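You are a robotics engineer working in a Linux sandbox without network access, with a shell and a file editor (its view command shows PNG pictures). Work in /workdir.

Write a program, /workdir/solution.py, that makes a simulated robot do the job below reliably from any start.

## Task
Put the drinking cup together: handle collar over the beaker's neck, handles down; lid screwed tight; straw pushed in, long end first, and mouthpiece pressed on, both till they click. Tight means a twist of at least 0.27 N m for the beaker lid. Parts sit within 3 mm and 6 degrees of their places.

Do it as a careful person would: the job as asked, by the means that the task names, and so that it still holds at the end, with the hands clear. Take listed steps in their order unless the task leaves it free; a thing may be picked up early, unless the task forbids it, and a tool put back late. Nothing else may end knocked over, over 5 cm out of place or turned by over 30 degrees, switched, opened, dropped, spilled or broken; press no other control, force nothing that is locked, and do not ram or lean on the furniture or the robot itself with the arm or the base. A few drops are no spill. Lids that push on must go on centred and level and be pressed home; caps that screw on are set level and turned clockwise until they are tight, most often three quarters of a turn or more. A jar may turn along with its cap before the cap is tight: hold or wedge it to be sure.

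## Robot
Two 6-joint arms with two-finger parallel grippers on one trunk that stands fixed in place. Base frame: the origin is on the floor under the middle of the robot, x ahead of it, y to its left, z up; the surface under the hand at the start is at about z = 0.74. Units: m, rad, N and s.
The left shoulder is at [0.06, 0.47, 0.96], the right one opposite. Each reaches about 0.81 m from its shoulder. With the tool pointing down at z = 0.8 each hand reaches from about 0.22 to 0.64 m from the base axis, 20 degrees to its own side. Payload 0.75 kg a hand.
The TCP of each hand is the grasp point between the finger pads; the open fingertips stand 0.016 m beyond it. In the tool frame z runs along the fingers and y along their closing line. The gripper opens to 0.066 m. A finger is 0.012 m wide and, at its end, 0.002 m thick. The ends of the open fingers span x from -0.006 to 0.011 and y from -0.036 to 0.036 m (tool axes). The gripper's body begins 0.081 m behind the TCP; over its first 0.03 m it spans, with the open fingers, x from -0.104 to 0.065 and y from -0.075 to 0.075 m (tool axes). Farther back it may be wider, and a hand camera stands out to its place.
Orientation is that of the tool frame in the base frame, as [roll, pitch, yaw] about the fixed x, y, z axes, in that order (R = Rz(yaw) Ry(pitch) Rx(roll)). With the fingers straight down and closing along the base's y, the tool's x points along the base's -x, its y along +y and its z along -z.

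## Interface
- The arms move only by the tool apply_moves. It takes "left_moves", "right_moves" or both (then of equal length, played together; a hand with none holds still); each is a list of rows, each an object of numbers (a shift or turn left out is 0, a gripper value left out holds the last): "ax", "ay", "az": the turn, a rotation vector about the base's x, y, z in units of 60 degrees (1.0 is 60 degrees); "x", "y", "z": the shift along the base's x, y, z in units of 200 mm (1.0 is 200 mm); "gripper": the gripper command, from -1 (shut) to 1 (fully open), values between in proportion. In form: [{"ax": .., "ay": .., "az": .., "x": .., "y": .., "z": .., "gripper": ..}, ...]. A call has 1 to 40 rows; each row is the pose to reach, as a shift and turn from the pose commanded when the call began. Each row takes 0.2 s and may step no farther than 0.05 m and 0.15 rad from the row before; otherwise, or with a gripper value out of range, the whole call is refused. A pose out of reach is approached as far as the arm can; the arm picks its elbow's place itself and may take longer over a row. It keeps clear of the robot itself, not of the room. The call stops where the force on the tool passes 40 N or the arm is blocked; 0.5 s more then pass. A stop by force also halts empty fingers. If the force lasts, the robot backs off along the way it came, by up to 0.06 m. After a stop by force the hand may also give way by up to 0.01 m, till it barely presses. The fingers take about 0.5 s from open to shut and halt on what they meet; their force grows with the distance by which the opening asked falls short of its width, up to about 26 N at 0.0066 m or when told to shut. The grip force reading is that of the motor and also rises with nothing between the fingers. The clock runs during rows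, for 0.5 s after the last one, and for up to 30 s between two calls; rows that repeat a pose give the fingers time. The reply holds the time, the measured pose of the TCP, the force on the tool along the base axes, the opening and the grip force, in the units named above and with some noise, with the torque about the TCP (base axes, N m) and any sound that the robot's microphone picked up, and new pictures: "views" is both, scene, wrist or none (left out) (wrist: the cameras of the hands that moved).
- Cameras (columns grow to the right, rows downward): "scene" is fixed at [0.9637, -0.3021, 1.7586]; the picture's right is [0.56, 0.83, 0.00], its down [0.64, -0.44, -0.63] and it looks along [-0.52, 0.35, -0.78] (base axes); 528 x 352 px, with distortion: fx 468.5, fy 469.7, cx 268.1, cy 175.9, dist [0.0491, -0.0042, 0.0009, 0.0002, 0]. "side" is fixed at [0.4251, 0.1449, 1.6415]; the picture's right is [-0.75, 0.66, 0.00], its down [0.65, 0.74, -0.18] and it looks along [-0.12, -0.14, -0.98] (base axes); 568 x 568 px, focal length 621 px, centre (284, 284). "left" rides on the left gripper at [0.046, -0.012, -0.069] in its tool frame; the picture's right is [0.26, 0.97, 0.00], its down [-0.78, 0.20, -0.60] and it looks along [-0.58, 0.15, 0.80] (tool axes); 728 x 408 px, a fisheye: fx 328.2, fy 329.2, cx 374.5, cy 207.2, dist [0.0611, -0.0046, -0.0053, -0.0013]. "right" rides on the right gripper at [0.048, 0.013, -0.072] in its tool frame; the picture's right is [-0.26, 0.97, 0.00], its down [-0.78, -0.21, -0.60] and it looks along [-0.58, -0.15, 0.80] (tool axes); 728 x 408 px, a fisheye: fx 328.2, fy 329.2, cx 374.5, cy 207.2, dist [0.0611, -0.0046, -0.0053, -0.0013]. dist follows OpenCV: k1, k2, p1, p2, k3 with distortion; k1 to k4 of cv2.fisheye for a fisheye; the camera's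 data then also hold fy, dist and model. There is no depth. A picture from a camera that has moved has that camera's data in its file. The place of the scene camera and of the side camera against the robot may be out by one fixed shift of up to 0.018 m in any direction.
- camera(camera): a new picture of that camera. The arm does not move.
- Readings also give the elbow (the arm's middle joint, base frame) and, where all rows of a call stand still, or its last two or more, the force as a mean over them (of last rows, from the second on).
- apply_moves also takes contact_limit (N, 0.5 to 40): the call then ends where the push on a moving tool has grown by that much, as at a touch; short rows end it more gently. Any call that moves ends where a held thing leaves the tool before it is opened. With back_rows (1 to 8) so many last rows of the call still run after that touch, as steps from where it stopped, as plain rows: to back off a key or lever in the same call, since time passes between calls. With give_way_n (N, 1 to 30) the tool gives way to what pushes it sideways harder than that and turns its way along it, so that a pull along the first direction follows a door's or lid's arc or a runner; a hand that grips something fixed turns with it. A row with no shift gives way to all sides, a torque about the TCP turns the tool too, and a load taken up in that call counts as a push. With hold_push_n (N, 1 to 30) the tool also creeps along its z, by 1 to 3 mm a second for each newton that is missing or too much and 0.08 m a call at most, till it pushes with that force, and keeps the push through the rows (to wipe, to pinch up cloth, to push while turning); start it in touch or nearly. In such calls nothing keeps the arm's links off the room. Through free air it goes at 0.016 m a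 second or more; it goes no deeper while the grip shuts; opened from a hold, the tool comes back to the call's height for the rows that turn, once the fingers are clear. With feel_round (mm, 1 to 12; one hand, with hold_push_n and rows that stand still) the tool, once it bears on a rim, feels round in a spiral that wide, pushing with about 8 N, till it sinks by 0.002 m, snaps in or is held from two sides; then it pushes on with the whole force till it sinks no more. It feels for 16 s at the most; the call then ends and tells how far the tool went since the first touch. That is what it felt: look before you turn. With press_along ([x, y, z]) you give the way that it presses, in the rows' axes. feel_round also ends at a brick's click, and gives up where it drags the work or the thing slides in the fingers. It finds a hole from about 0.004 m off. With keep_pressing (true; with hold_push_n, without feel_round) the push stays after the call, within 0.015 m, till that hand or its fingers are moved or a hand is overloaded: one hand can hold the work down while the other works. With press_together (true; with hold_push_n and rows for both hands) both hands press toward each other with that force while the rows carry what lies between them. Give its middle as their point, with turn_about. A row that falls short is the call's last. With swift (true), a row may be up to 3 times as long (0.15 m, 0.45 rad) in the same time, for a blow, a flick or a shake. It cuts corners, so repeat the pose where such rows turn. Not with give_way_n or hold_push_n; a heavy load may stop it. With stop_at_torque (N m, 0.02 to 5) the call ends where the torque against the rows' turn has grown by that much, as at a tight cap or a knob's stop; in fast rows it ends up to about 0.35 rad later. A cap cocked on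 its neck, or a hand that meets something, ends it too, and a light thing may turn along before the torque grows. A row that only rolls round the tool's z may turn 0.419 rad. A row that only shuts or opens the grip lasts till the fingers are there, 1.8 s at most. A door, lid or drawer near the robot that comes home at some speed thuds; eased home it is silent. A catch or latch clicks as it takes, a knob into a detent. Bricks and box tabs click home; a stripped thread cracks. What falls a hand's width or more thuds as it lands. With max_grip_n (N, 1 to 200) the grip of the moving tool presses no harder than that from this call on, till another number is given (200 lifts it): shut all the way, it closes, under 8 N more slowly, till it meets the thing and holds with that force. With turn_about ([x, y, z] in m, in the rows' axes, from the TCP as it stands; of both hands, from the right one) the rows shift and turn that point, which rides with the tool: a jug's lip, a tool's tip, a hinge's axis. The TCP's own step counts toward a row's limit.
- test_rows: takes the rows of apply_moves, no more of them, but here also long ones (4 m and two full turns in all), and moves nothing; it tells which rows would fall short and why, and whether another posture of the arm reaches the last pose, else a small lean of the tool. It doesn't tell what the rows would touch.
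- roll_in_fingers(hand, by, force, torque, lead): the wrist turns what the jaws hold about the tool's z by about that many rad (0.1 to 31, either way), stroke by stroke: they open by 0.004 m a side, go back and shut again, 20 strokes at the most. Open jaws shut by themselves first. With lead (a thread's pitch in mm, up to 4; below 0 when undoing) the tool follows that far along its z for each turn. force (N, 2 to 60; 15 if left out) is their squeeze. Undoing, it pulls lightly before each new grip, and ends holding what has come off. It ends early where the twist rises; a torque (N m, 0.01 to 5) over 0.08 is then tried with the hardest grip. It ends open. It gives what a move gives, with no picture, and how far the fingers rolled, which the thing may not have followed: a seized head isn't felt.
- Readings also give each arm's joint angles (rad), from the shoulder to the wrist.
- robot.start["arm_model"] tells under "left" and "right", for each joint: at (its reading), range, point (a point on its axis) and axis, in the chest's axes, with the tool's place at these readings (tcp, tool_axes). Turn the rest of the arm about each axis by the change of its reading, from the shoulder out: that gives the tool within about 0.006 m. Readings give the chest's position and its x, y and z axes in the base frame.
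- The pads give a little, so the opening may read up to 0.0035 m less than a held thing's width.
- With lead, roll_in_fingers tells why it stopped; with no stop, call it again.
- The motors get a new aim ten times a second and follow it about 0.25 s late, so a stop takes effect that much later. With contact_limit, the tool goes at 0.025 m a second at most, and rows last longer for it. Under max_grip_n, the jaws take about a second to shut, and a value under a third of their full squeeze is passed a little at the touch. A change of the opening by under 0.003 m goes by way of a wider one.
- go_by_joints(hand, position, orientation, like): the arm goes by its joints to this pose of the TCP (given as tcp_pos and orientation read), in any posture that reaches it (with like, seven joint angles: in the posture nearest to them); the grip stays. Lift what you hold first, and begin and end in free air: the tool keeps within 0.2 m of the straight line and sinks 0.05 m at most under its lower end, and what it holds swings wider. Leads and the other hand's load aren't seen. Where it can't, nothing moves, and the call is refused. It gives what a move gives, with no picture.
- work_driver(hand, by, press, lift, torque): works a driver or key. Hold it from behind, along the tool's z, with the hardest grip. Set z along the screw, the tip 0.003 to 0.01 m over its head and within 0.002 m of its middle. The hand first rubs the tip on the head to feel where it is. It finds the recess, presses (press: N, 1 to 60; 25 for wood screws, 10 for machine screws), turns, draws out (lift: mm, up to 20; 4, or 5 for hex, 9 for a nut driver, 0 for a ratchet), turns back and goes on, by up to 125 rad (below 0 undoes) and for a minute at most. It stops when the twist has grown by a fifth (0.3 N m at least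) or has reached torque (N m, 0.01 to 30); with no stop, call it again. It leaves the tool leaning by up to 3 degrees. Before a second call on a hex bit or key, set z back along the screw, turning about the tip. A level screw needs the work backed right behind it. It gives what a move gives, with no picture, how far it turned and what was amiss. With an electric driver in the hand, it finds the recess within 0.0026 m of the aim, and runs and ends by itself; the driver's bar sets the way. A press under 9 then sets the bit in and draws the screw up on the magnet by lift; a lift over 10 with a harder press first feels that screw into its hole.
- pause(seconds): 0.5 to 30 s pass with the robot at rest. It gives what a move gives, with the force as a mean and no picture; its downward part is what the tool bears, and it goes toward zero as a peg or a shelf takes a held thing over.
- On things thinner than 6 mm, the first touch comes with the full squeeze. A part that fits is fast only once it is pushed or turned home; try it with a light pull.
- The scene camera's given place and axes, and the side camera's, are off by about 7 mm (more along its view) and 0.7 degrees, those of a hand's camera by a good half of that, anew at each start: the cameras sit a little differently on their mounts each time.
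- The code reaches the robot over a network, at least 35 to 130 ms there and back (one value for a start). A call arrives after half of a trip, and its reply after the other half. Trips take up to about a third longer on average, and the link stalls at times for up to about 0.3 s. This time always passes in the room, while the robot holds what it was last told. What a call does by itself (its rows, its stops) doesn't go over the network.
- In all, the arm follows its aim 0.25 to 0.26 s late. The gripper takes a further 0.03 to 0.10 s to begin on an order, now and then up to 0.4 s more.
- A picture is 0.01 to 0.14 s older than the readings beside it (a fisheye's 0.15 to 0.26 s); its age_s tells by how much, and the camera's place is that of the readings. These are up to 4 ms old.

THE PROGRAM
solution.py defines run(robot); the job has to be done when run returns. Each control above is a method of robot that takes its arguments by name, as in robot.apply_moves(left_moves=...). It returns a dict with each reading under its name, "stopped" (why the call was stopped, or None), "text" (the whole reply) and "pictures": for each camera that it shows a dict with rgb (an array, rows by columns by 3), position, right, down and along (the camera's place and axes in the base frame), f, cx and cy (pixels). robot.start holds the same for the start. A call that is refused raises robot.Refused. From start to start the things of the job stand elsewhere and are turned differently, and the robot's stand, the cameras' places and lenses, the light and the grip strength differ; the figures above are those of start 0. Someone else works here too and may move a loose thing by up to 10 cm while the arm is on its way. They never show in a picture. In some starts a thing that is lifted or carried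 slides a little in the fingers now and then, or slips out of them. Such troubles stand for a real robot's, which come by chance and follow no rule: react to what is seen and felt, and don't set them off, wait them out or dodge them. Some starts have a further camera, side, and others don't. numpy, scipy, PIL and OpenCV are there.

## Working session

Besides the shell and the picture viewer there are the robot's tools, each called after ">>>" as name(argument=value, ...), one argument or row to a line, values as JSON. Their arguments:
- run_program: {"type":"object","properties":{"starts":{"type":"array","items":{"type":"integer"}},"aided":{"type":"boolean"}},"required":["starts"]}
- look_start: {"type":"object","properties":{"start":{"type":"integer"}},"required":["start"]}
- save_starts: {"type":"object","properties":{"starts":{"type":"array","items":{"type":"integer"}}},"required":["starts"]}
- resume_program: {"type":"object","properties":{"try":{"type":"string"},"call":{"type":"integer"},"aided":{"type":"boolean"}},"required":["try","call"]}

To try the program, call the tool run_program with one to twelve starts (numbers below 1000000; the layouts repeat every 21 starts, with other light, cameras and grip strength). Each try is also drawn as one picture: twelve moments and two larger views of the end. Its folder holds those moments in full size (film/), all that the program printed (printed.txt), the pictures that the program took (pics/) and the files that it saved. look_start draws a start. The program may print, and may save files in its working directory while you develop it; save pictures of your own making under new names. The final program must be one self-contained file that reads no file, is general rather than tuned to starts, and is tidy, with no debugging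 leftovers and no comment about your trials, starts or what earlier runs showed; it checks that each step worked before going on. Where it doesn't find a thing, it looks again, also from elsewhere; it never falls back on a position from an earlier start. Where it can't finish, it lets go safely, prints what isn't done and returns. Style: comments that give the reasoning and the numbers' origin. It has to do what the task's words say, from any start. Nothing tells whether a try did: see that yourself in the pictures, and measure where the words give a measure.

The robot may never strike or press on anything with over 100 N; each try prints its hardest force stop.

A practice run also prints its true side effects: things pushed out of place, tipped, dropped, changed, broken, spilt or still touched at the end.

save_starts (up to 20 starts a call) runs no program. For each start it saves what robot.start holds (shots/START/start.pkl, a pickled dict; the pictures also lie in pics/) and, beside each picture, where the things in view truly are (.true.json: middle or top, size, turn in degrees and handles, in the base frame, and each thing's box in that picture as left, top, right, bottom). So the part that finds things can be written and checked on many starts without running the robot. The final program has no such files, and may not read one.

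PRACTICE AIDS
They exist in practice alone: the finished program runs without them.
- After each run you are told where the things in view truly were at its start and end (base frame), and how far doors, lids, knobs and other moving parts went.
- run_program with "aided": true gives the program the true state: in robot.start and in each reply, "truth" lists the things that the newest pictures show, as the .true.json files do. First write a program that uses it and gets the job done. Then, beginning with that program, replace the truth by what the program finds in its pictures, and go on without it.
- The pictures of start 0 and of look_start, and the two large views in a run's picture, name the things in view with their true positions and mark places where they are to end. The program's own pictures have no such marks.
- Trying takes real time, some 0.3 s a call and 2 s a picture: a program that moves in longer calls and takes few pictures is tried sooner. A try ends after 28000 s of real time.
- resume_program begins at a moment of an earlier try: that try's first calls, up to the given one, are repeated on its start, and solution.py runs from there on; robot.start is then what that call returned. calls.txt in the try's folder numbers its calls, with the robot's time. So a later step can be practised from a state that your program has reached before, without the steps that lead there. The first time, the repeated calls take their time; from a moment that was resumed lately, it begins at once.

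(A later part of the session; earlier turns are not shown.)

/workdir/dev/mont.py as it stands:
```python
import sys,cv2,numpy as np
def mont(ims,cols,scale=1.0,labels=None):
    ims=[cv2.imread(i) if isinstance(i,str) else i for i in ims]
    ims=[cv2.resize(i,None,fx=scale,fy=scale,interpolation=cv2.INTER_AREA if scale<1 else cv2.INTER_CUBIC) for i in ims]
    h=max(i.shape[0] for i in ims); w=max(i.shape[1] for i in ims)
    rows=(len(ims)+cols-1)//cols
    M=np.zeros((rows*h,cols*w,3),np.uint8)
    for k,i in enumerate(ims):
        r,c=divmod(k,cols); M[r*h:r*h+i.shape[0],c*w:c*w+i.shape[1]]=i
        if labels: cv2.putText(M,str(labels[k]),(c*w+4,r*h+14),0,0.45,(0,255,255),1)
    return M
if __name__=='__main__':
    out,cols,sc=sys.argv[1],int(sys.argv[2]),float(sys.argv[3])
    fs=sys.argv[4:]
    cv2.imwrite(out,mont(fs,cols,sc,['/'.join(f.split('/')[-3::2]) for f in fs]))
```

View /tmp/a.png

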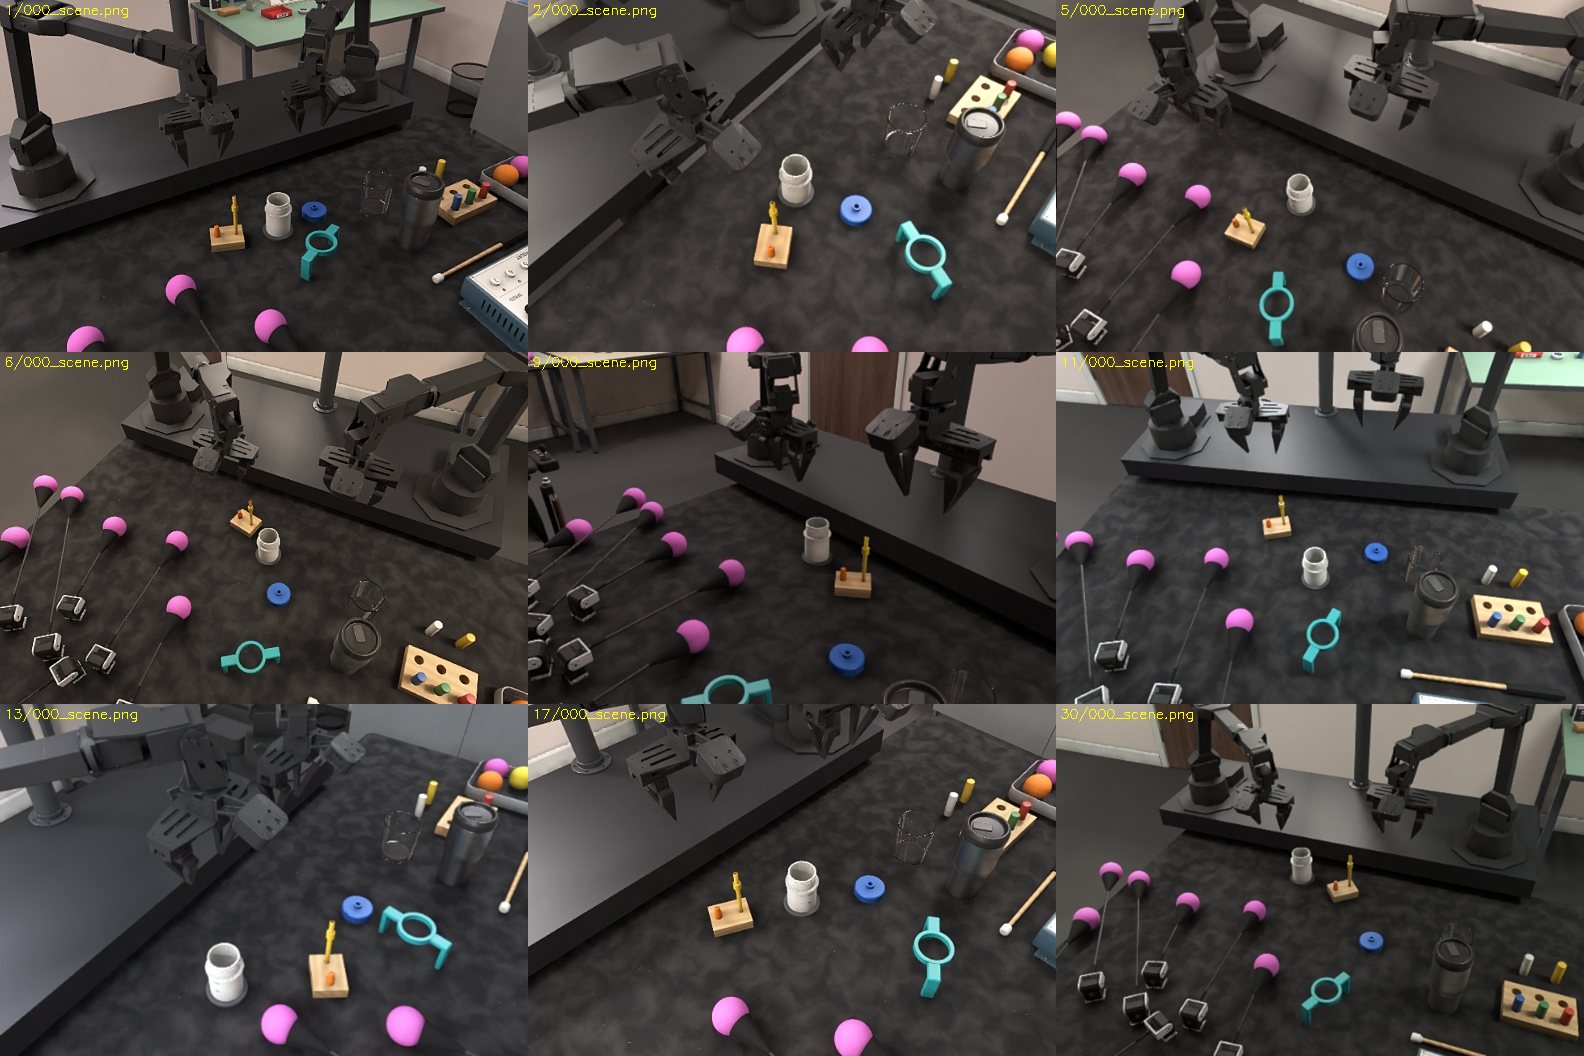

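View /tmp/b.png

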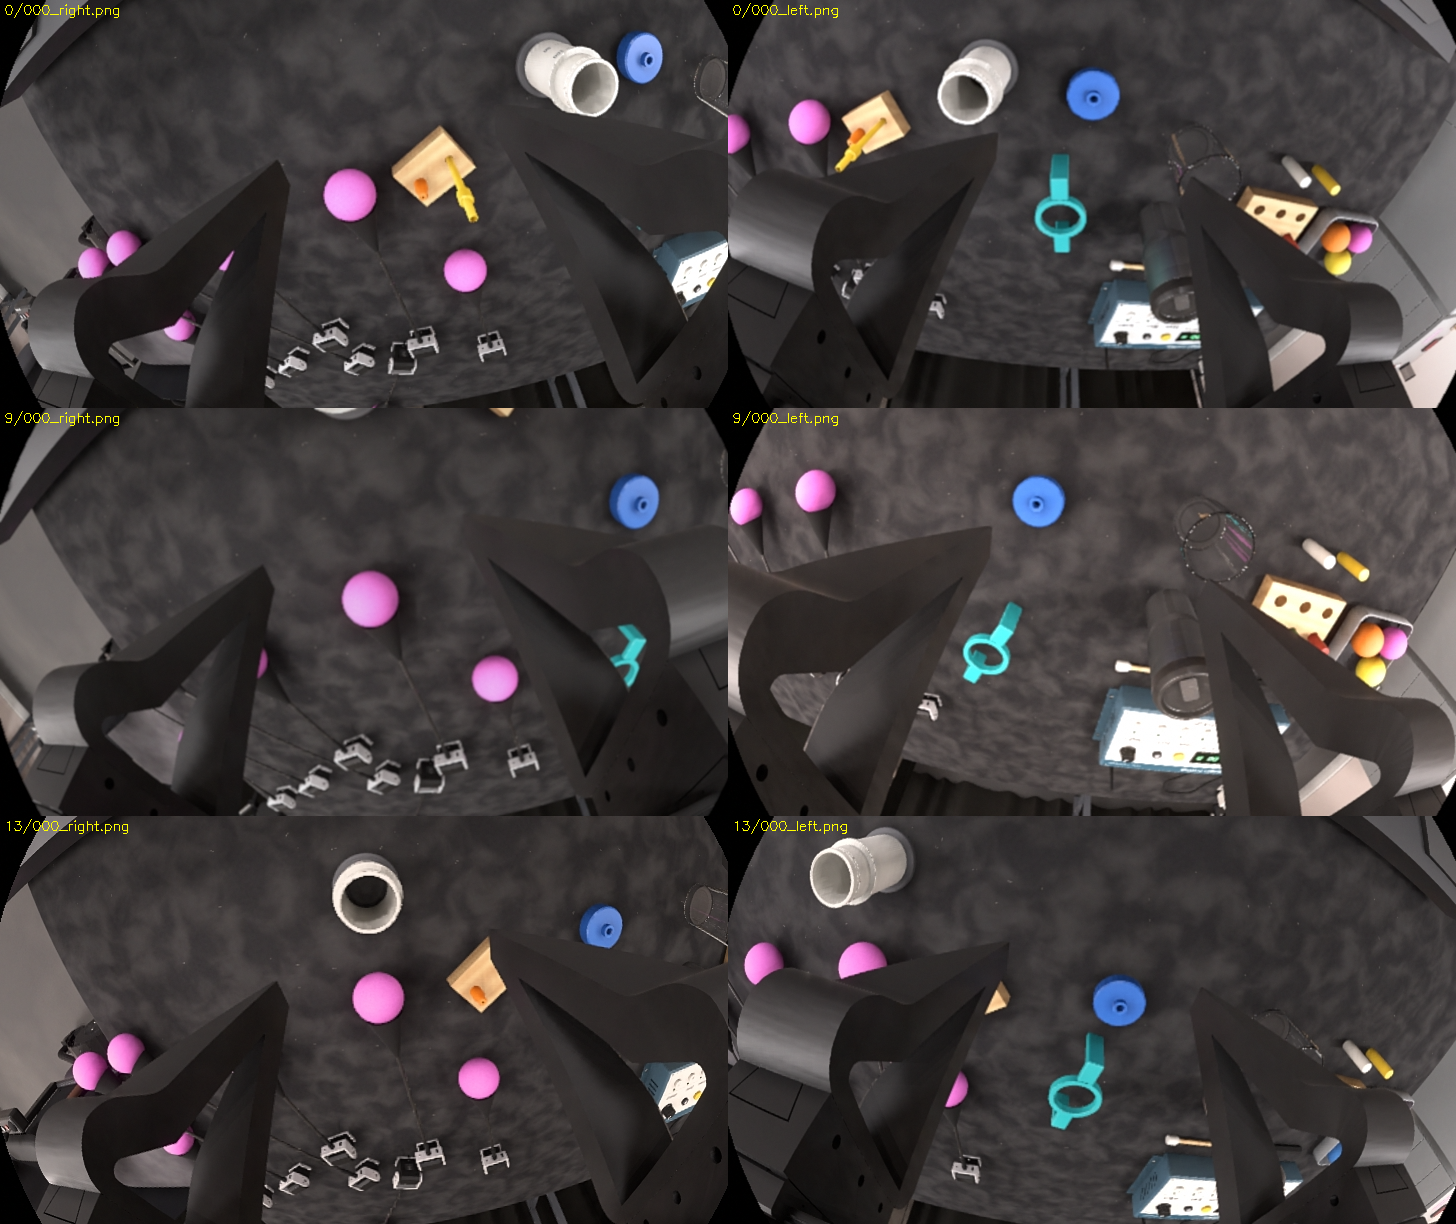

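```bash
cd /workdir; cat > dev/base0.py <<'E'
import numpy as np, cv2, pickle, time, os, sys
from scipy.spatial.transform import Rotation as Rot
np.set_printoptions(precision=4,suppress=True,linewidth=200)
def Rz(a): return Rot.from_rotvec([0,0,a]).as_matrix()
def toolR(az,tilt,roll=0):
    s,c=np.sin(tilt),np.cos(tilt)
    return Rz(az)@np.array([[-c,0,s],[0,1,0],[-s,0,-c]])@Rz(roll)
SH={'left':np.array([.06,.47,.96]),'right':np.array([.06,-.47,.96])}
D=np.radians
class B:
    def __init__(s,robot):
        s.r=robot; s.last=robot.start; s.log=[]
    def pose(s,h):
        return np.array(s.last[h+'_tcp_pos']),Rot.from_euler('xyz',s.last[h+'_orientation']).as_matrix()
    def rel(s,h,d=(0,0,0),w=(0,0,0),grip=None,step=.03,n=None,hold=0,**k):
        d=np.array(d,float);w=np.array(w,float)
        if n is None: n=int(max(1,np.ceil(np.linalg.norm(d)/step),np.ceil(np.linalg.norm(w)/.12)))
        rows=[]
        for i in list(range(1,n+1))+[n]*hold:
            r=dict(zip('xyz',map(float,d*i/n/.2)));r.update(zip(('ax','ay','az'),map(float,w*i/n/D(60))))
            if grip is not None:r['gripper']=grip
            rows.append(r)
        s.last=s.r.apply_moves(**{h+'_moves':rows},**k)
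        if s.last['stopped']:print('STOP',s.last['stopped'])
        return s.last
    def go(s,h,p,R=None,it=1,**k):
        for i in range(it):
            p0,R0=s.pose(h)
            if R is None:R=R0
            s.rel(h,p-p0,Rot.from_matrix(R@R0.T).as_rotvec(),**k)
            p0,R0=s.pose(h)
            print(h,'err mm',(p0-p)*1e3,'deg',np.degrees(Rot.from_matrix(R0@R.T).as_rotvec()).round(2),'F',s.last[h+'_contact_force'],'t',s.last['time'])
    def pic(s,c,tag=''):
        r=s.r.camera(camera=c); s.log.append((tag,c,r,s.last)); return r
    def save(s): pickle.dump(s.log,open('log.pkl','wb'))
def truth(r,n):
    T=r['truth']; T=T['things'] if isinstance(T,dict) else T
    return [t for t in T if t['name']==n][0]
def azto(h,p): d=p-SH[h]; return np.arctan2(d[1],d[0])
E
cat dev/base0.py - > solution.py <<'E'
def run(robot):
    b=B(robot); print(os.getcwd(), [a for a in dir(robot) if a[0]!='_']); print(str(robot.start['truth'])[:300])
    P={n:np.array(truth(robot.start,n)['centre']) for n in ['drinking beaker','handle collar','beaker lid','valve straw','mouthpiece']}
    def view(h,n,z,tilt,back,daz=0):
        p=P[n].copy();p[2]=z
        R=toolR(azto(h,p)+D(daz),D(tilt))
        ax=R@np.array([-.58,.15 if h=='left' else -.15,.8])
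        b.go(h,p-ax*back,R,it=2); return b.pic(h,n)
    r=view('left','beaker lid',.76,0,.07); print(r['text'],list(r))
    print(b.last['text'])
    view('left','beaker lid',.76,30,.06)
    b.rel('left',(0,0,.1))
    view('left','handle collar',.80,0,.08)
    view('left','handle collar',.81,30,.09)
    b.rel('left',(0,0,.1))
    view('left','drinking beaker',.84,0,.06)
    view('left','drinking beaker',.82,45,.07)
    b.rel('left',(-.05,.1,.1))
    view('right','valve straw',.87,0,.05)
    view('right','valve straw',.85,50,.04)
    view('right','mouthpiece',.79,30,.04)
    b.pic('scene')
    b.save()
E
```

```text
(no output)
```

>>> run_program(
  starts=[0],
  aided=true,
)

```text
start 0: the program ran to its end; ended at 30 s after 31 calls; force stops 0; side effects: none; picture: runs/003_start0/film.png
truly, at the start (base frame, m): drinking beaker middle [0.392, 0.052, 0.789], turned -74.0 degrees; handle collar middle [0.559, 0.17, 0.771], turned -169.0 degrees; beaker lid middle [0.4, 0.181, 0.753], turned -23.0 degrees; valve straw middle [0.468, -0.081, 0.808], turned -61.0 degrees; mouthpiece middle [0.49, -0.119, 0.778], turned -61.0 degrees; foam ball middle [0.476, -0.201, 0.772], turned -87.0 degrees; straw holder middle [0.479, -0.1, 0.756], turned -61.0 degrees; second target rod middle [0.552, -0.196, 0.774], turned to -0.0 degrees (shut 0.0, open 8.0); lid middle [0.58, 0.33, 0.9], turned -60.0 degrees; tumbler middle [0.445, 0.33, 0.786], turned -90.0 degrees; travel mug middle [0.58, 0.33, 0.816], turned -60.0 degrees; foam ball middle [0.641, -0.087, 0.772], turned -83.0 degrees; foam ball middle [0.508, -0.392, 0.773], turned -75.0 degrees; fifth target rod middle [0.567, -0.377, 0.774], turned to 0.0 degrees (shut 0.0, open 8.0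); first target rod middle [0.701, -0.08, 0.774], turned to -0.0 degrees (shut 0.0, open 8.0)
truly, at the end (base frame, m): drinking beaker middle [0.392, 0.052, 0.789], turned -74.0 degrees; handle collar middle [0.559, 0.17, 0.771], turned -169.0 degrees; beaker lid middle [0.4, 0.181, 0.753], turned -23.0 degrees; valve straw middle [0.468, -0.081, 0.808], turned -61.0 degrees; mouthpiece middle [0.49, -0.119, 0.778], turned -61.0 degrees; foam ball middle [0.476, -0.201, 0.771], turned -87.0 degrees; straw holder middle [0.479, -0.1, 0.756], turned -61.0 degrees; second target rod middle [0.552, -0.196, 0.772], turned to -0.0 degrees (shut 0.0, open 8.0); foam ball middle [0.641, -0.087, 0.772], turned -83.0 degrees; first target rod middle [0.701, -0.08, 0.774], turned to -0.0 degrees (shut 0.0, open 8.0); foam ball middle [0.508, -0.392, 0.773], turned -75.0 degrees; fifth target rod middle [0.567, -0.377, 0.774], turned to 0.0 degrees (shut 0.0, open 8.0); tumbler middle [0.445, 0.33, 0.786], turned -90.0 degrees; lid middle [0.58, 0.33, 0.9], turned -60.0 degrees; second servo bracket middle [0.803, -0.182, 0.779], turned to -1.4 degrees (shut -1.0, open 90.0); travel mug middle [0.58, 0.33, 0.816], turned -60.0 degrees
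truly, parts that move: second target rod turns from 0 (shut) to 8 (open) degrees: -0 at the start, -0.2 to -0 on the way, -0 at the end; fifth target rod turns from 0 (shut) to 8 (open) degrees: 0 at the start, 0 to 0 on the way, 0 at the end; first target rod turns from 0 (shut) to 8 (open) degrees: -0 at the start, -0 to -0 on the way, -0 at the end; fifth servo bracket turns from -1 (shut) to 90 (open) degrees: -1.4 at the start, -1.4 to -1.4 on the way, -1.4 at the end; second servo bracket turns from -1 (shut) to 90 (open) degrees: -1.4 at the start, -1.4 to -1.4 on the way, -1.4 at the end
_top_z': [0.74, 0.802]}, {'name'
left err mm [-1.965  -0.6942  6.    ] deg [-0.62  0.38  0.28] F [1.0, -1.0, 2.4] t 2.4
left err mm [-0.665   1.0058 -0.    ] deg [-0.16  0.13 -0.12] F [-0.6, -0.8, 3.3] t 3.2
taken ['stopped', 'text', 'taken', 'truth', 'pictures']
time: 3.2
left_tcp_pos: [0.3616, 0.2003, 0.816]
left_orientation: [-3.138, 0.0, 2.435]
left_contact_force: [-0.6, -0.8, 3.3]
left_wrist_torque: [0.08, 0.2, 0.06]
left_finger_gap: 0.0661
left_grip_force: 0.0
left_joint angles: [0.728, 0.417, 0.0, 1.857, 0.005, 0.869, 0.016]
left_elbow: [0.1925, 0.3508, 1.2098]
right_tcp_pos: [0.3312, -0.1207, 1.018]
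right_orientation: [-3.128, -0.007, -3.14]
right_contact_force: [-1.3, -2.9, -1.3]
right_wrist_torque: [0.14, -0.09, -0.02]
right_finger_gap: 0.066
right_grip_force: 0.1
right_joint angles: [0.911, 0.3, 0.0, 1.307, -0.002, 1.55, 0.908]
right_elbow: [0.1475, -0.3554, 1.2276]
left joints allow a turn about the tool's z of: [2.967, -2.967]
chest position: [-0.0002, -0.0001, 0.9602]
chest axes: [[1.0, 0.0, 0.0], [0.0, 1.0, 0.0], [0.0, 0.0, 1.0]]
left err mm [ 0.6785  3.2953 -5.3692] deg [ 0.53  0.19 -0.76] F [3.4, -2.7, -2.5] t 5.7
left err mm [-1.1215  0.5953 -3.5692] deg [0.11 0.4  0.35] F [3.3, -3.6, -5.7] t 6.5
left err mm [-161.4504   24.2767  -72.2   ] deg [-17.92 -24.13  -8.85] F [2.9, -5.4, -5.5] t 8.5
left err mm [-160.7504   25.3767  -71.9   ] deg [-17.76 -23.96  -8.74] F [1.6, -4.4, -5.0] t 9.3
left err mm [-129.247     9.8281  -54.0538] deg [-0.31  0.47 -8.91] F [-0.4, -1.8, -2.7] t 10.4
left err mm [-127.847    11.1281  -53.7538] deg [-0.28  0.52 -8.91] F [-1.9, -2.0, -2.8] t 11.3
left err mm [ 3.5914 -0.8528  2.8   ] deg [-0.59 -0.73  0.11] F [-4.9, 7.4, 0.3] t 14.9
left err mm [ 2.1914 -1.3528  1.9   ] deg [-0.31  0.02  0.28] F [-4.3, 4.2, 1.0] t 15.8
left err mm [ 0.3053 -3.2574 -0.6894] deg [ 6.03  4.69 -0.72] F [4.4, -6.4, -3.4] t 18.0
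left err mm [ 0.2053 -3.1574 -0.5894] deg [ 5.94  4.62 -0.84] F [3.5, -5.9, -4.8] t 18.8
right err mm [-2.9356 -2.0166 -0.6   ] deg [0.13 0.91 0.06] F [-8.7, -9.1, -0.6] t 22.9
right err mm [ 1.5644 -0.2166 -0.1   ] deg [0.19 0.26 0.06] F [-7.3, -7.4, -1.4] t 23.9
right err mm [0.9753 0.6636 2.103 ] deg [ 0.39 -0.06 -0.34] F [2.1, 2.3, 0.7] t 26.6
right err mm [0.1753 1.0636 2.003 ] deg [ 0.2  -0.39  0.07] F [2.1, 2.1, 1.6] t 27.5
right err mm [-5.1463 -1.1253 -3.5128] deg [-0.26  0.2   0.36] F [-5.9, -4.3, 2.0] t 29.2
right err mm [-1.0463 -0.7253 -0.8128] deg [-0.11  0.18  0.02] F [-4.8, -4.3, 3.2] t 30.0
```

```bash
cd /workdir/runs/003_start0; ls . pics film; head -c 1200 printed.txt; cut -c1-250 calls.txt | head -20; python3 -c "
import pickle
L=pickle.load(open('log.pkl','rb'))
print(L[2][3]['text']);print(L[5][3]['text']);print(list(L[2][3]))"
```

```text
.:
calls.txt
film
film.png
log.pkl
pics
printed.txt
solution.py

film:
00_0s.png
01_6s.png
02_6s.png
03_11s.png
04_18s.png
05_18s.png
06_24s.png
07_24s.png
08_29s.png
09_30s.png
10_30s.png
11_30s.png

pics:
000_left.json
000_left.png
000_right.json
000_right.png
000_scene.json
000_scene.png
000_side.json
000_side.png
003_left.json
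003_left.png
007_left.json
007_left.png
011_left.json
011_left.png
015_left.json
015_left.png
019_left.json
019_left.png
023_left.json
023_left.png
028_right.json
028_right.png
031_right.json
031_right.png
035_right.json
035_right.png
036_scene.json
036_scene.png
/workdir/runs/003_start0 ['Refused', 'start']
[{'name': 'drinking beaker', 'centre': [0.392, 0.052, 0.789], 'size': [0.074, 0.074, 0.098], 'yaw': -74.0, 'tilt': 0, 'foot_top_z': [0.74, 0.838]}, {'name': 'handle collar', 'centre': [0.559, 0.17, 0.771], 'size': [0.132, 0.068, 0.062], 'yaw': -169.0, 'tilt': 0, 'foot_top_z': [0.74, 0.802]}, {'name'
left err mm [-1.965  -0.6942  6.    ] deg [-0.62  0.38  0.28] F [1.0, -1.0, 2.4] t 2.4
left err mm [-0.665   1.0058 -0.    ] deg [-0.16  0.13 -0.12] F [-0.6, -0.8, 3.3] t 3.2
taken ['stopped', 'text', 'taken', 'truth', 'pictures']
time: 3.2
left_tcp_pos: [0.3616, 0.2003, 0.816]
left_orientation: [-3.138, 0.0, 2.435]
left_contact_force: [-0.6, -0.8, 3.3]
left_wrist_torque: [0.08, 0.2, 0.06]
left_finger_gap: 0.0661
left_grip_force: 0.0
left_joint angles: [0.728, 0.417, 0.0, 1.857, 0.005, 0.869, 0.016]
left_elbow: [0.1925, 0.3508, 1.2098]
right_tcp_pos: [0.3312, -0.1207, 1.018]
right_orientation: [-3.128, -0.007, -3.14]
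right_contact_force: [-1.3, -2.9, -1.3]
right_wrist_torque: [0.14, -0.09, -0.02]
right_finger_gap: 0.066
right_grip_force: 0.1
right_joint angles: [0.911, 0.3, 0.0, 1.307, -0.002, 1.55, 0.908]
right_elbow: [0.1475, -0.3554, 1.221 2.4 s apply_moves
2 3.2 s apply_moves
3 3.3 s camera
4 5.7 s apply_moves
5 6.5 s apply_moves
6 6.6 s camera
7 7.7 s apply_moves
8 8.5 s apply_moves
9 9.3 s apply_moves
10 9.4 s camera
11 10.4 s apply_moves
12 11.3 s apply_moves
13 11.5 s camera
14 12.3 s apply_moves
15 14.9 s apply_moves
16 15.8 s apply_moves
17 15.9 s camera
18 18.0 s apply_moves
19 18.8 s apply_moves
20 18.9 s camera
time: 9.3
left_tcp_pos: [0.3523, 0.209, 0.7921]
left_orientation: [-3.131, 0.52, 2.447]
left_contact_force: [1.6, -4.4, -5.0]
left_wrist_torque: [-0.04, -0.18, 0.05]
left_finger_gap: 0.0661
left_grip_force: 0.0
left_joint angles: [0.733, 0.307, 0.0, 2.33, 0.489, -0.016, -0.457]
left_elbow: [0.1709, 0.3689, 1.2259]
left hand out of reach, approached as far as the arm can: row 1 (row 1: the arm can't take that pose from this posture; short by 0.029 m and 0.087 rad)
right_tcp_pos: [0.3313, -0.1206, 1.0182]
right_orientation: [-3.128, -0.007, -3.14]
right_contact_force: [-2.3, -1.8, -0.9]
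right_wrist_torque: [0.07, -0.06, -0.01]
right_finger_gap: 0.066
right_grip_force: 0.0
right_joint angles: [0.911, 0.302, 0.0, 1.306, -0.002, 1.552, 0.908]
right_elbow: [0.1475, -0.3554, 1.2276]
left joints allow a turn about the tool's z of: [3.316, -5.934]
chest position: [-0.0002, -0.0001, 0.9602]
chest axes: [[1.0, 0.0, 0.0], [0.0, 1.0, 0.0], [0.0, 0.0, 1.0]]
time: 18.8
left_tcp_pos: [0.3415, 0.0958, 0.8303]
left_orientation: [-3.142, 0.654, 2.227]
left_contact_force: [3.5, -5.9, -4.8]
left_wrist_torque: [0.16, 0.1, 0.1]
left_finger_gap: 0.0661
left_grip_force: 0.0
left_joint angles: [0.93, 0.347, 0.0, 2.114, -0.332, 0.03, 0.342]
left_elbow: [0.1539, 0.3435, 1.223]
left hand out of reach, approached as far as the arm can: row 1 (row 1: the arm can't take that pose from this posture; short by 0.001 m and 0.052 rad)
right_tcp_pos: [0.3313, -0.1206, 1.0183]
right_orientation: [-3.128, -0.008, -3.14]
right_contact_force: [-0.6, -0.6, -0.4]
right_wrist_torque: [0.03, -0.05, 0.03]
right_finger_gap: 0.066
right_grip_force: 0.0
right_joint angles: [0.911, 0.302, 0.0, 1.306, -0.002, 1.552, 0.908]
right_elbow: [0.1475, -0.3554, 1.2276]
left joints allow a turn about the tool's z of: [5.236, -3.316]
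chest position: [-0.0002, -0.0001, 0.9602]
chest axes: [[1.0, 0.0, 0.0], [0.0, 1.0, 0.0], [0.0, 0.0, 1.0]]
['stopped', 'text', 'time', 'left_tcp_pos', 'left_orientation', 'left_contact_force', 'left_wrist_torque', 'left_finger_gap', 'left_grip_force', 'left_joint angles', 'left_elbow', 'left hand out of reach, approached as far as the arm can', 'right_tcp_pos', 'right_orientation', 'right_contact_force', 'right_wrist_torque', 'right_finger_gap', 'right_grip_force', 'right_joint angles', 'right_elbow', "left joints allow a turn about the tool's z of", 'chest position', 'chest axes', 'truth', 'pictures']
```

View /workdir/runs/003_start0/film.png

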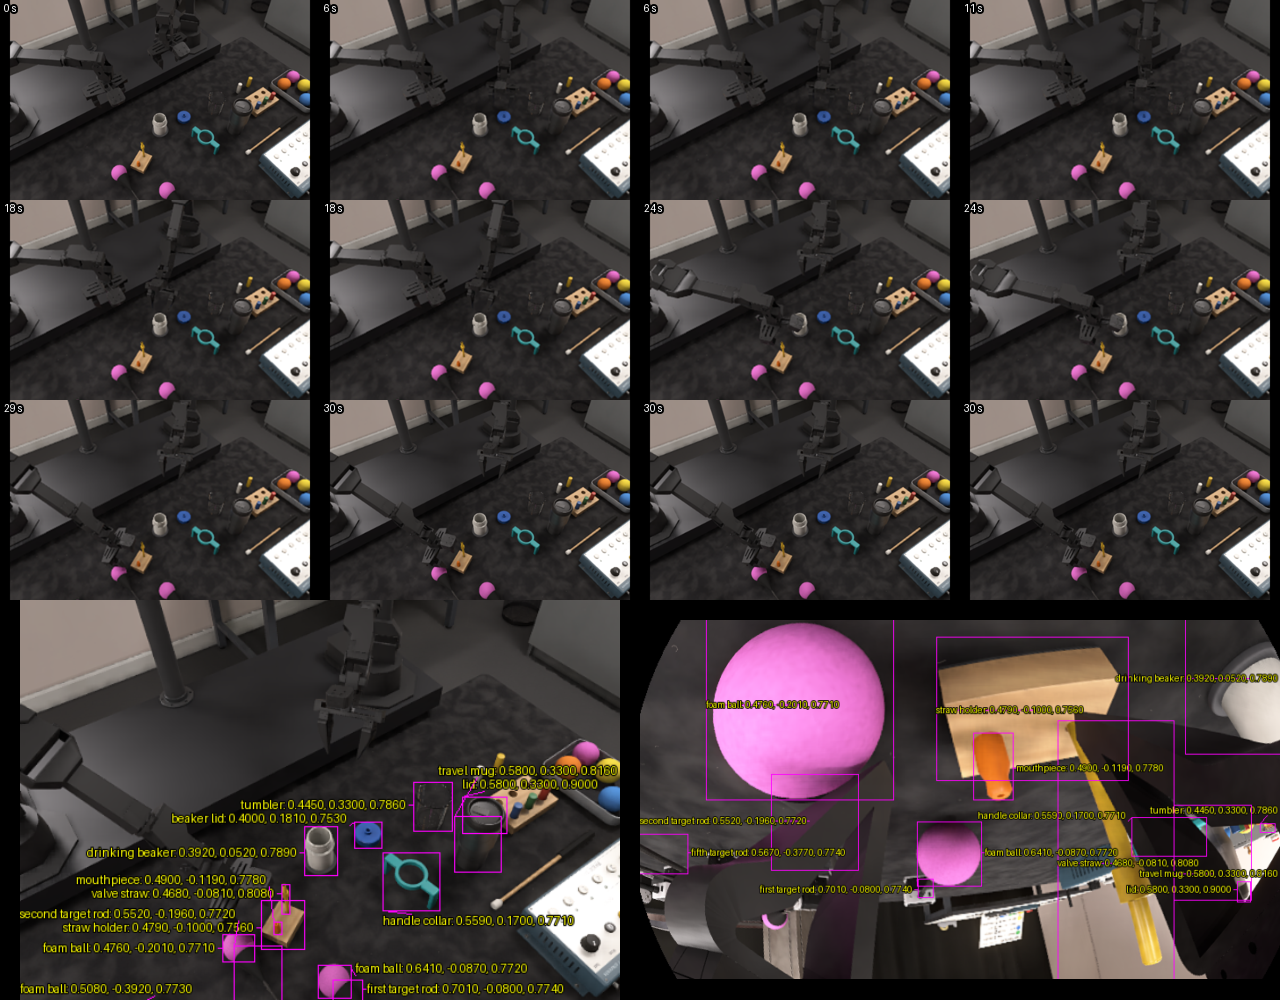

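```bash
cd /workdir; python3 dev/mont.py /tmp/a.png 2 1 runs/003_start0/pics/{003,007,019,023}_left.png runs/003_start0/pics/{028,031}_right.png
```

```text
(no output)
```

View /tmp/a.png

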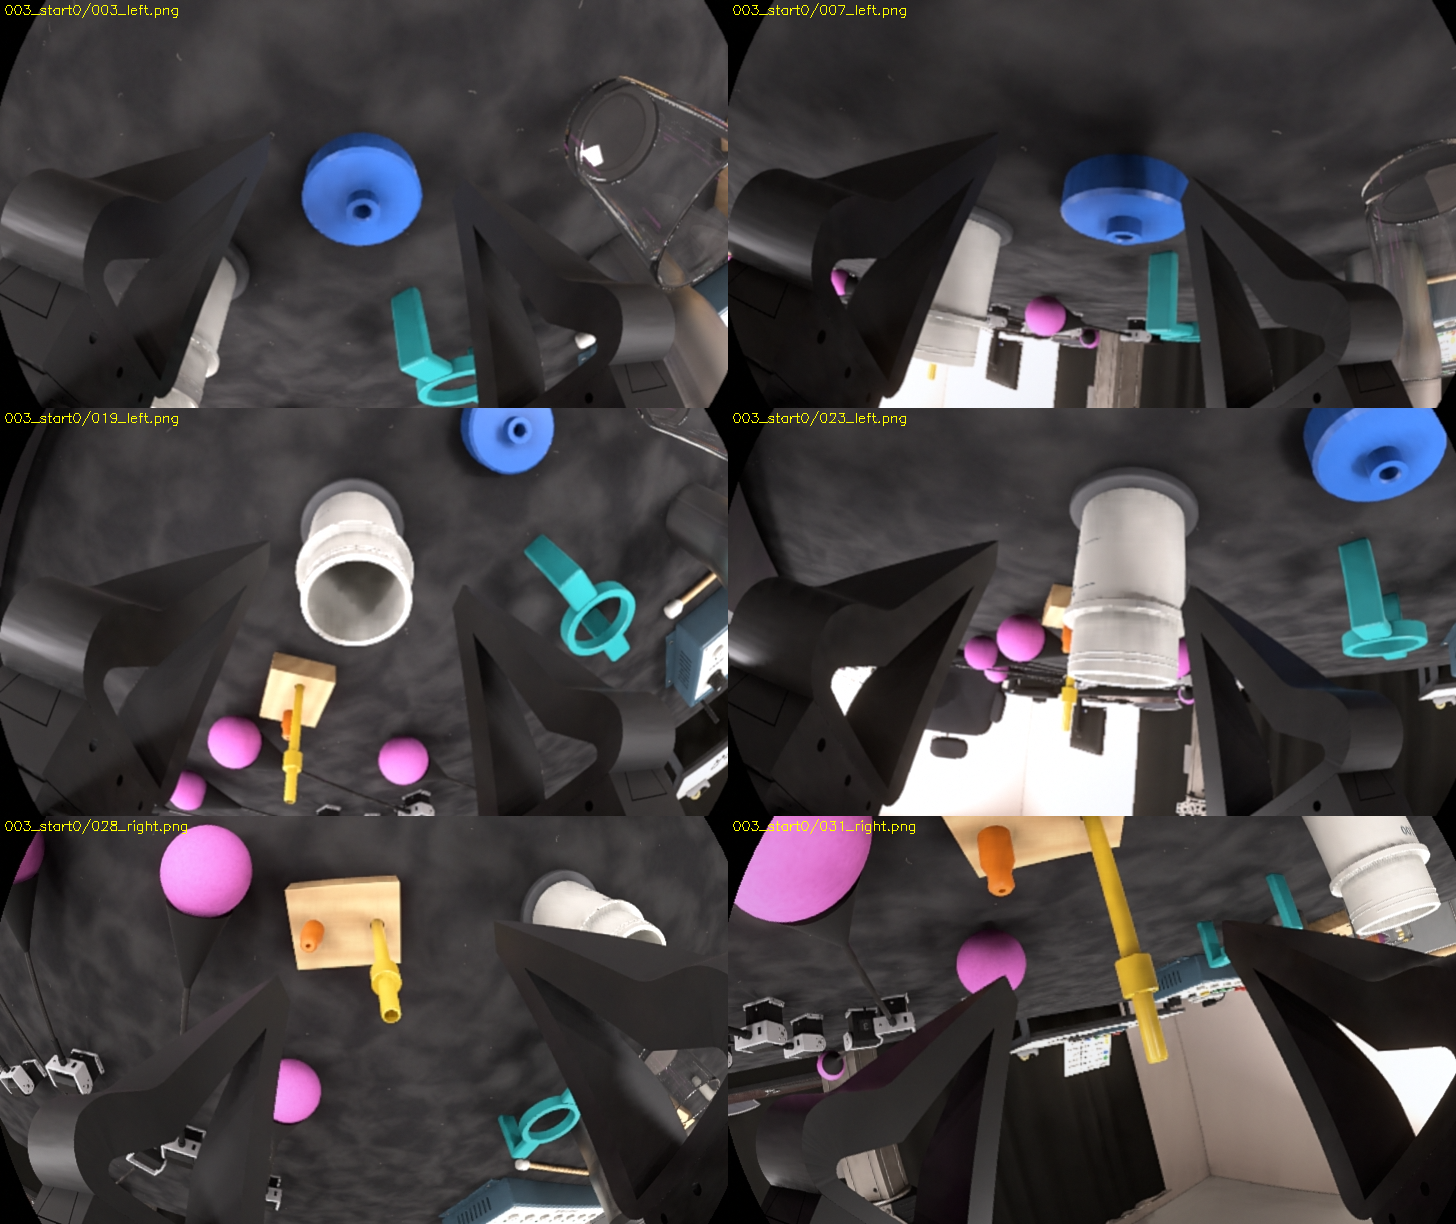

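```bash
cd /workdir; python3 - <<'E'
import cv2,sys
sys.path.insert(0,'dev')
from mont import mont
P='runs/003_start0/pics/'
def c(f,x,y,w=160,h=160):
    im=cv2.imread(P+f+'.png')[y:y+h,x:x+w]; return cv2.resize(im,(480,480),interpolation=cv2.INTER_CUBIC)[::-1,::-1].copy()
cv2.imwrite('/tmp/a.png',mont([c('003_left',282,110),c('007_left',320,120),c('023_left',290,50,240,240),c('031_right',340,110),c('035_right',340,90,140,140),c('028_right',330,100,120,120)],3))
E
```

```text
(no output)
```

View /tmp/a.png

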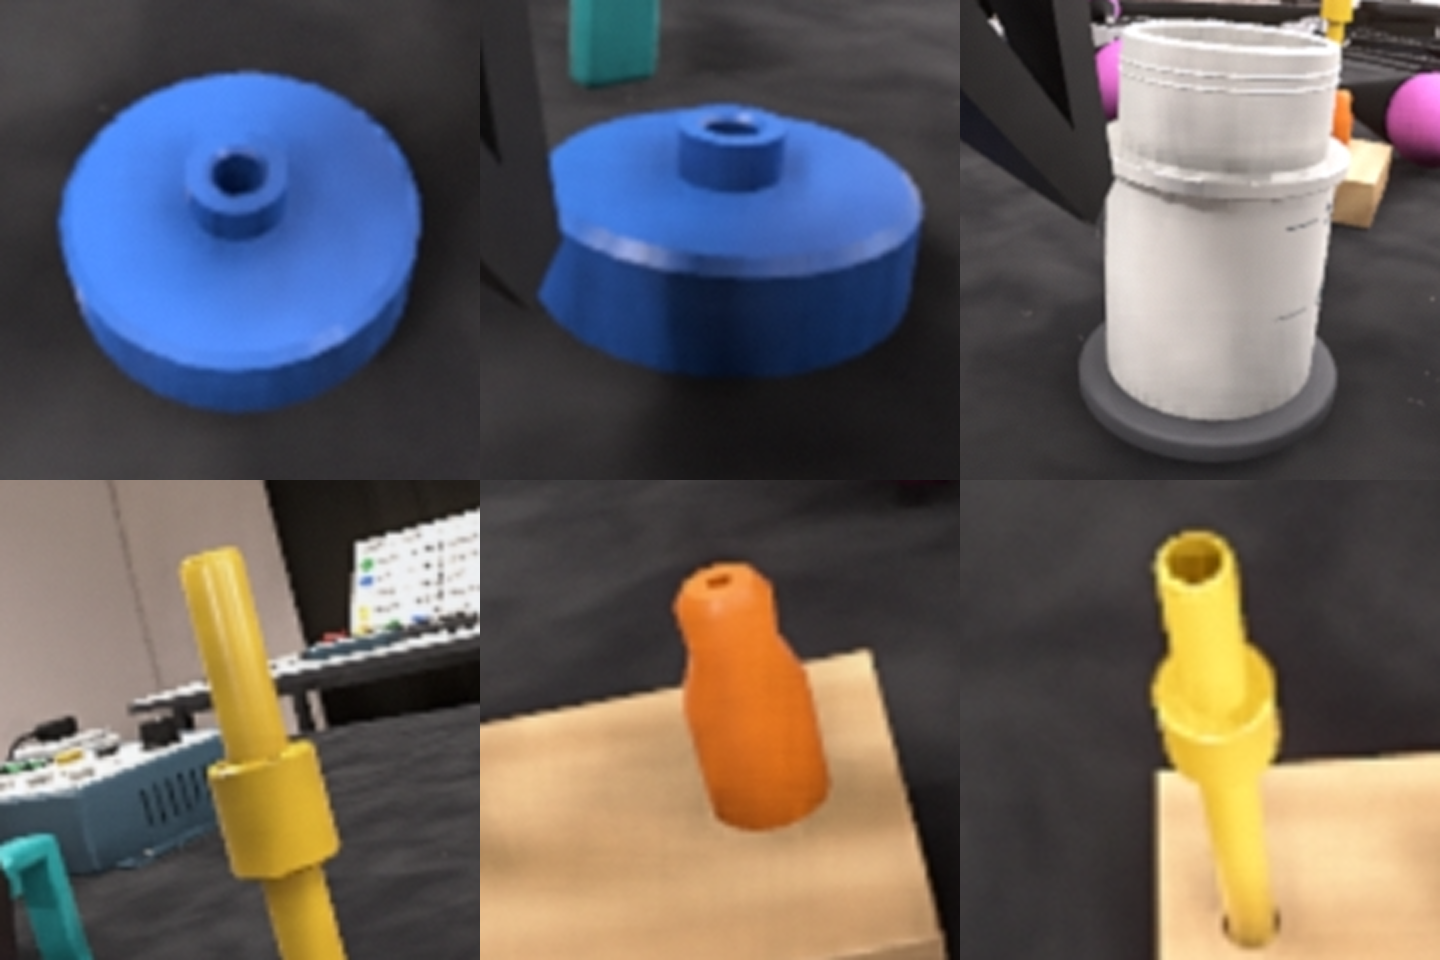

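```bash
cd /workdir; cat >> dev/base0.py <<'E'
def Rx(a): return Rot.from_rotvec([a,0,0]).as_matrix()
def Ry(a): return Rot.from_rotvec([0,a,0]).as_matrix()
L1,L2,L3,KINK=.3059,.3,.1997,.1959
T0=np.array([[0,0,1.],[0,1,0],[-1,0,0]])
SG={'left':-1,'right':1}
def fk(h,q):
    s=SG[h]; A=Rz(s*q[0]); U=A@Ry(q[1]+KINK-np.pi/2); F=A@Ry(q[1]+q[2]-np.pi/2)
    R=F@Rx(s*q[3])@Ry(q[4])@Rx(s*q[5])@T0
    return SH[h]+U[:,0]*L1+F[:,0]*L2+R[:,2]*L3,R
def ik(h,p,R,flip=False):
    s=SG[h]; w=p-R[:,2]*L3-SH[h]; d=np.linalg.norm(w)
    if d>L1+L2: return None
    az=np.arctan2(w[1],w[0]); el=np.arcsin(w[2]/d)
    e1=el+np.arccos((L1**2+d*d-L2**2)/(2*L1*d)); e2=el-np.arccos((L2**2+d*d-L1**2)/(2*L2*d))
    M=(Rz(az)@Ry(-e2)).T@R@T0.T
    k=-1 if flip else 1
    b=k*np.arccos(np.clip(M[0,0],-1,1)); a=np.arctan2(k*M[1,0],-k*M[2,0]); c=np.arctan2(k*M[0,1],k*M[0,2])
    q1=np.pi/2-KINK-e1
    return np.array([s*az,q1,np.pi/2-e2-q1,s*a,b,s*c])
def q6(r,h): return np.delete(np.array(r[h+'_joint angles']),2)
def gbj(b,h,p,R,flip=False):
    q=ik(h,p,R,flip)
    b.last=b.r.go_by_joints(hand=h,position=list(map(float,p)),orientation=list(map(float,Rot.from_matrix(R).as_euler('xyz'))),like=list(map(float,np.insert(q,2,0))))
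    print('gbj',h,q.round(3),'dq',(q6(b.last,h)-q).round(3),b.last['stopped'],b.last['time'])
    return q
E
cat dev/base0.py - > solution.py <<'E'
def run(robot):
    b=B(robot)
    for h in SH:
        print(fk(h,q6(b.last,h))[0]-b.pose(h)[0], ik(h,*b.pose(h))-q6(b.last,h))
    h='right'
    p=np.array([.33,-.08,.95]);R=toolR(azto(h,p),0)
    q=gbj(b,h,p,R); qc=q.copy(); H=[]
    for k in [1]*10+[-1]*20+[1]*10:
        dq=k*np.array([.002,.002,.003,.004,.004,.004])
        (p0,R0),(p1,R1)=fk(h,qc),fk(h,qc+dq); qc=qc+dq
        b.rel(h,p1-p0,Rot.from_matrix(R1@R0.T).as_rotvec())
        print(((qc-q)*1e3).round(0),((ik(h,*b.pose(h))-q)*1e3).round(1),b.last[h+'_contact_force'],b.last[h+'_wrist_torque'])
    for h in SH:
        p=np.array([.5,-SG[h]*.25,1.2]);R=toolR(D(-50),D(72)) if h=='left' else toolR(D(-40),D(72))
        if h=='right': p=np.array([.55,-.6,1.2])
        gbj(b,h,p,R)
        for g in (1,.5,0,-.6,-1):
            b.rel(h,grip=g,hold=2); b.pic(h,'fingers')
        b.rel(h,grip=1)
    h='left'
    c=np.array(truth(robot.start,'drinking beaker')['centre']); az=azto(h,c); u=Rz(az)[:,0]
    R=toolR(az,0)
    gbj(b,h,c-u*.055+[0,0,.15],R)
    b.go(h,c-u*.055+[0,0,-.005],R,grip=-1,it=2)
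    for i in range(8):
        b.rel(h,u*.005); print(b.pose(h)[0],b.last[h+'_contact_force'])
    print(truth(b.pic('scene'),'drinking beaker'))
    b.save()
E
```

```text
(no output)
```

>>> run_program(
  starts=[0],
  aided=true,
)

```text
start 0: the program ran to its end; ended at 68 s after 77 calls; force stops 0; side effects: dc beaker is still touched; picture: runs/004_start0/film.png
truly, at the start (base frame, m): drinking beaker middle [0.392, 0.052, 0.789], turned -74.0 degrees; handle collar middle [0.559, 0.17, 0.771], turned -169.0 degrees; beaker lid middle [0.4, 0.181, 0.753], turned -23.0 degrees; valve straw middle [0.468, -0.081, 0.808], turned -61.0 degrees; mouthpiece middle [0.49, -0.119, 0.778], turned -61.0 degrees; foam ball middle [0.476, -0.201, 0.772], turned -87.0 degrees; straw holder middle [0.479, -0.1, 0.756], turned -61.0 degrees; second target rod middle [0.552, -0.196, 0.774], turned to -0.0 degrees (shut 0.0, open 8.0); lid middle [0.58, 0.33, 0.9], turned -60.0 degrees; tumbler middle [0.445, 0.33, 0.786], turned -90.0 degrees; travel mug middle [0.58, 0.33, 0.816], turned -60.0 degrees; foam ball middle [0.641, -0.087, 0.772], turned -83.0 degrees; foam ball middle [0.508, -0.392, 0.773], turned -75.0 degrees; fifth target rod middle [0.567, -0.377, 0.774], turned to 0.0 degrees (shut 0.0, open 8.0); first target rod middle [0.701, -0.08, 0.774], turned to -0.0 degrees (shut 0.0, open 8.0)
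truly, at the end (base frame, m): drinking beaker middle [0.412, 0.024, 0.79], turned -81.0 degrees; handle collar middle [0.559, 0.17, 0.771], turned -169.0 degrees; beaker lid middle [0.4, 0.181, 0.753], turned -23.0 degrees; valve straw middle [0.468, -0.081, 0.808], turned -61.0 degrees; mouthpiece middle [0.49, -0.119, 0.778], turned -61.0 degrees; straw holder middle [0.479, -0.1, 0.756], turned -61.0 degrees; tumbler middle [0.445, 0.33, 0.786], turned -90.0 degrees; foam ball middle [0.476, -0.201, 0.772], turned -87.0 degrees; foam ball middle [0.641, -0.087, 0.772], turned -83.0 degrees; second target rod middle [0.552, -0.196, 0.774], turned to -0.0 degrees (shut 0.0, open 8.0); travel mug middle [0.58, 0.33, 0.816], turned -60.0 degrees; lid middle [0.58, 0.33, 0.9], turned -60.0 degrees; first target rod middle [0.701, -0.08, 0.774], turned to -0.0 degrees (shut 0.0, open 8.0); sixth target rod middle [0.547, -0.626, 0.783], turned to 0.0 degrees (shut 0.0, open 8.0); foam ball middle [0.47, -0.677, 0.783], turned -57.0 degrees; fourth target rod middle [0.547, -0.527, 0.772], turned to 0.0 degrees (shut 0.0, open 8.0)
truly, parts that move: second target rod turns from 0 (shut) to 8 (open) degrees: -0 at the start, -0 to -0 on the way, -0 at the end; fifth target rod turns from 0 (shut) to 8 (open) degrees: 0 at the start, 0 to 0 on the way, 0 at the end; first target rod turns from 0 (shut) to 8 (open) degrees: -0 at the start, -0 to -0 on the way, -0 at the end; sixth target rod turns from 0 (shut) to 8 (open) degrees: 0 at the start, 0 to 0 on the way, 0 at the end; fourth target rod turns from 0 (shut) to 8 (open) degrees: 0 at the start, 0 to 0 on the way, 0 at the end
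6  -5.2 -23.  -18.9 -22.8] [3.1, 3.7, -3.0] [-0.14, 0.1, 0.0]
[-14. -14. -21. -28. -28. -28.] [-11.8  19.5  -9.8 -29.8 -24.6 -26.7] [2.8, 4.1, -2.8] [-0.13, 0.11, -0.01]
[-16. -16. -24. -32. -32. -32.] [-13.4  17.7 -12.9 -29.6 -26.7 -28.3] [0.7, 0.0, -4.5] [-0.02, -0.04, -0.02]
[-18. -18. -27. -36. -36. -36.] [-14.2  11.  -12.5 -35.9 -36.9 -34.4] [3.2, 4.8, -1.4] [-0.11, 0.13, -0.03]
[-20. -20. -30. -40. -40. -40.] [-17.8  10.2 -16.3 -38.5 -39.5 -38.3] [4.4, 5.6, -1.9] [-0.09, 0.15, -0.03]
[-18. -18. -27. -36. -36. -36.] [-17.3  10.3 -17.8 -40.4 -39.3 -39.3] [3.1, 4.6, -2.2] [0.14, -0.13, 0.0]
[-16. -16. -24. -32. -32. -32.] [-17.5   9.9 -16.3 -33.7 -36.8 -34.1] [6.4, 8.2, 0.4] [-0.07, -0.04, 0.06]
[-14. -14. -21. -28. -28. -28.] [-16.7   8.8 -15.6 -29.1 -26.2 -31.7] [0.4, 1.6, -1.0] [0.12, -0.14, 0.04]
[-12. -12. -18. -24. -24. -24.] [-14.3   8.3  -7.  -29.3 -30.2 -28.1] [6.2, 7.7, 1.1] [-0.12, 0.15, 0.03]
[-10. -10. -15. -20. -20. -20.] [-13.4   8.1  -6.6 -22.5 -25.  -20.8] [2.7, 2.5, -0.8] [0.11, -0.17, 0.04]
[ -8.  -8. -12. -16. -16. -16.] [-12.8   8.9  -6.4 -15.5 -23.9 -19.8] [3.3, 4.0, 1.3] [0.06, -0.12, 0.05]
[ -6.  -6.  -9. -12. -12. -12.] [ -7.9   9.2  -6.2 -15.7 -15.3 -17. ] [2.0, 1.4, 0.8] [0.15, -0.11, 0.03]
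[-4. -4. -6. -8. -8. -8.] [ -7.2   8.3  -1.5  -8.7 -15.9  -8.8] [2.3, 3.0, 1.8] [0.09, -0.1, 0.03]
[-2. -2. -3. -4. -4. -4.] [-5.3  8.3  0.9 -3.7 -9.2 -6.9] [0.3, 1.0, 0.7] [0.13, -0.15, 0.02]
[ 0.  0.  0.  0.  0. -0.] [-1.8  9.9  0.4 -3.7  0.7 -3.4] [-1.8, -2.8, 0.1] [0.17, -0.09, 0.02]
gbj left [ 0.23  -0.109  1.69   1.084  0.7   -1.193] dq [-0.001  0.027 -0.001 -0.007  0.012  0.004] None 37.7
gbj right [-0.023 -0.05   1.623 -1.094  0.733  1.207] dq [-0.     0.024  0.002  0.007  0.    -0.006] None 48.4
gbj left [ 0.9    0.457  1.33  -0.     1.355 -0.   ] dq [-0.005  0.002  0.017  0.01  -0.008 -0.005] None 59.0
left err mm [ 1.1072 -0.3681  3.7   ] deg [ 0.11 -0.32  0.17] F [1.1, -0.7, 2.4] t 60.6
left err mm [-0.3928  1.7319 -2.5   ] deg [ 0.46 -0.12 -0.06] F [-2.9, 5.2, 1.7] t 61.4
[0.3586 0.0944 0.781 ] [-5.3, 8.1, 2.8]
[0.362  0.0904 0.7816] [-6.3, 8.9, 2.9]
[0.3652 0.0864 0.7809] [-6.3, 8.5, 2.7]
[0.3683 0.083  0.781 ] [-6.5, 8.6, 2.0]
[0.3716 0.0789 0.7815] [-6.0, 8.2, 4.0]
[0.3741 0.0758 0.7805] [-7.7, 8.5, 3.9]
[0.3769 0.0718 0.7807] [-7.5, 8.8, 4.3]
[0.3806 0.0676 0.7805] [-7.5, 8.5, 2.2]
{'name': 'drinking beaker', 'centre': [0.412, 0.024, 0.79], 'size': [0.074, 0.074, 0.098], 'yaw': -81.0, 'tilt': 1, 'foot_top_z': [0.74, 0.84]}
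```

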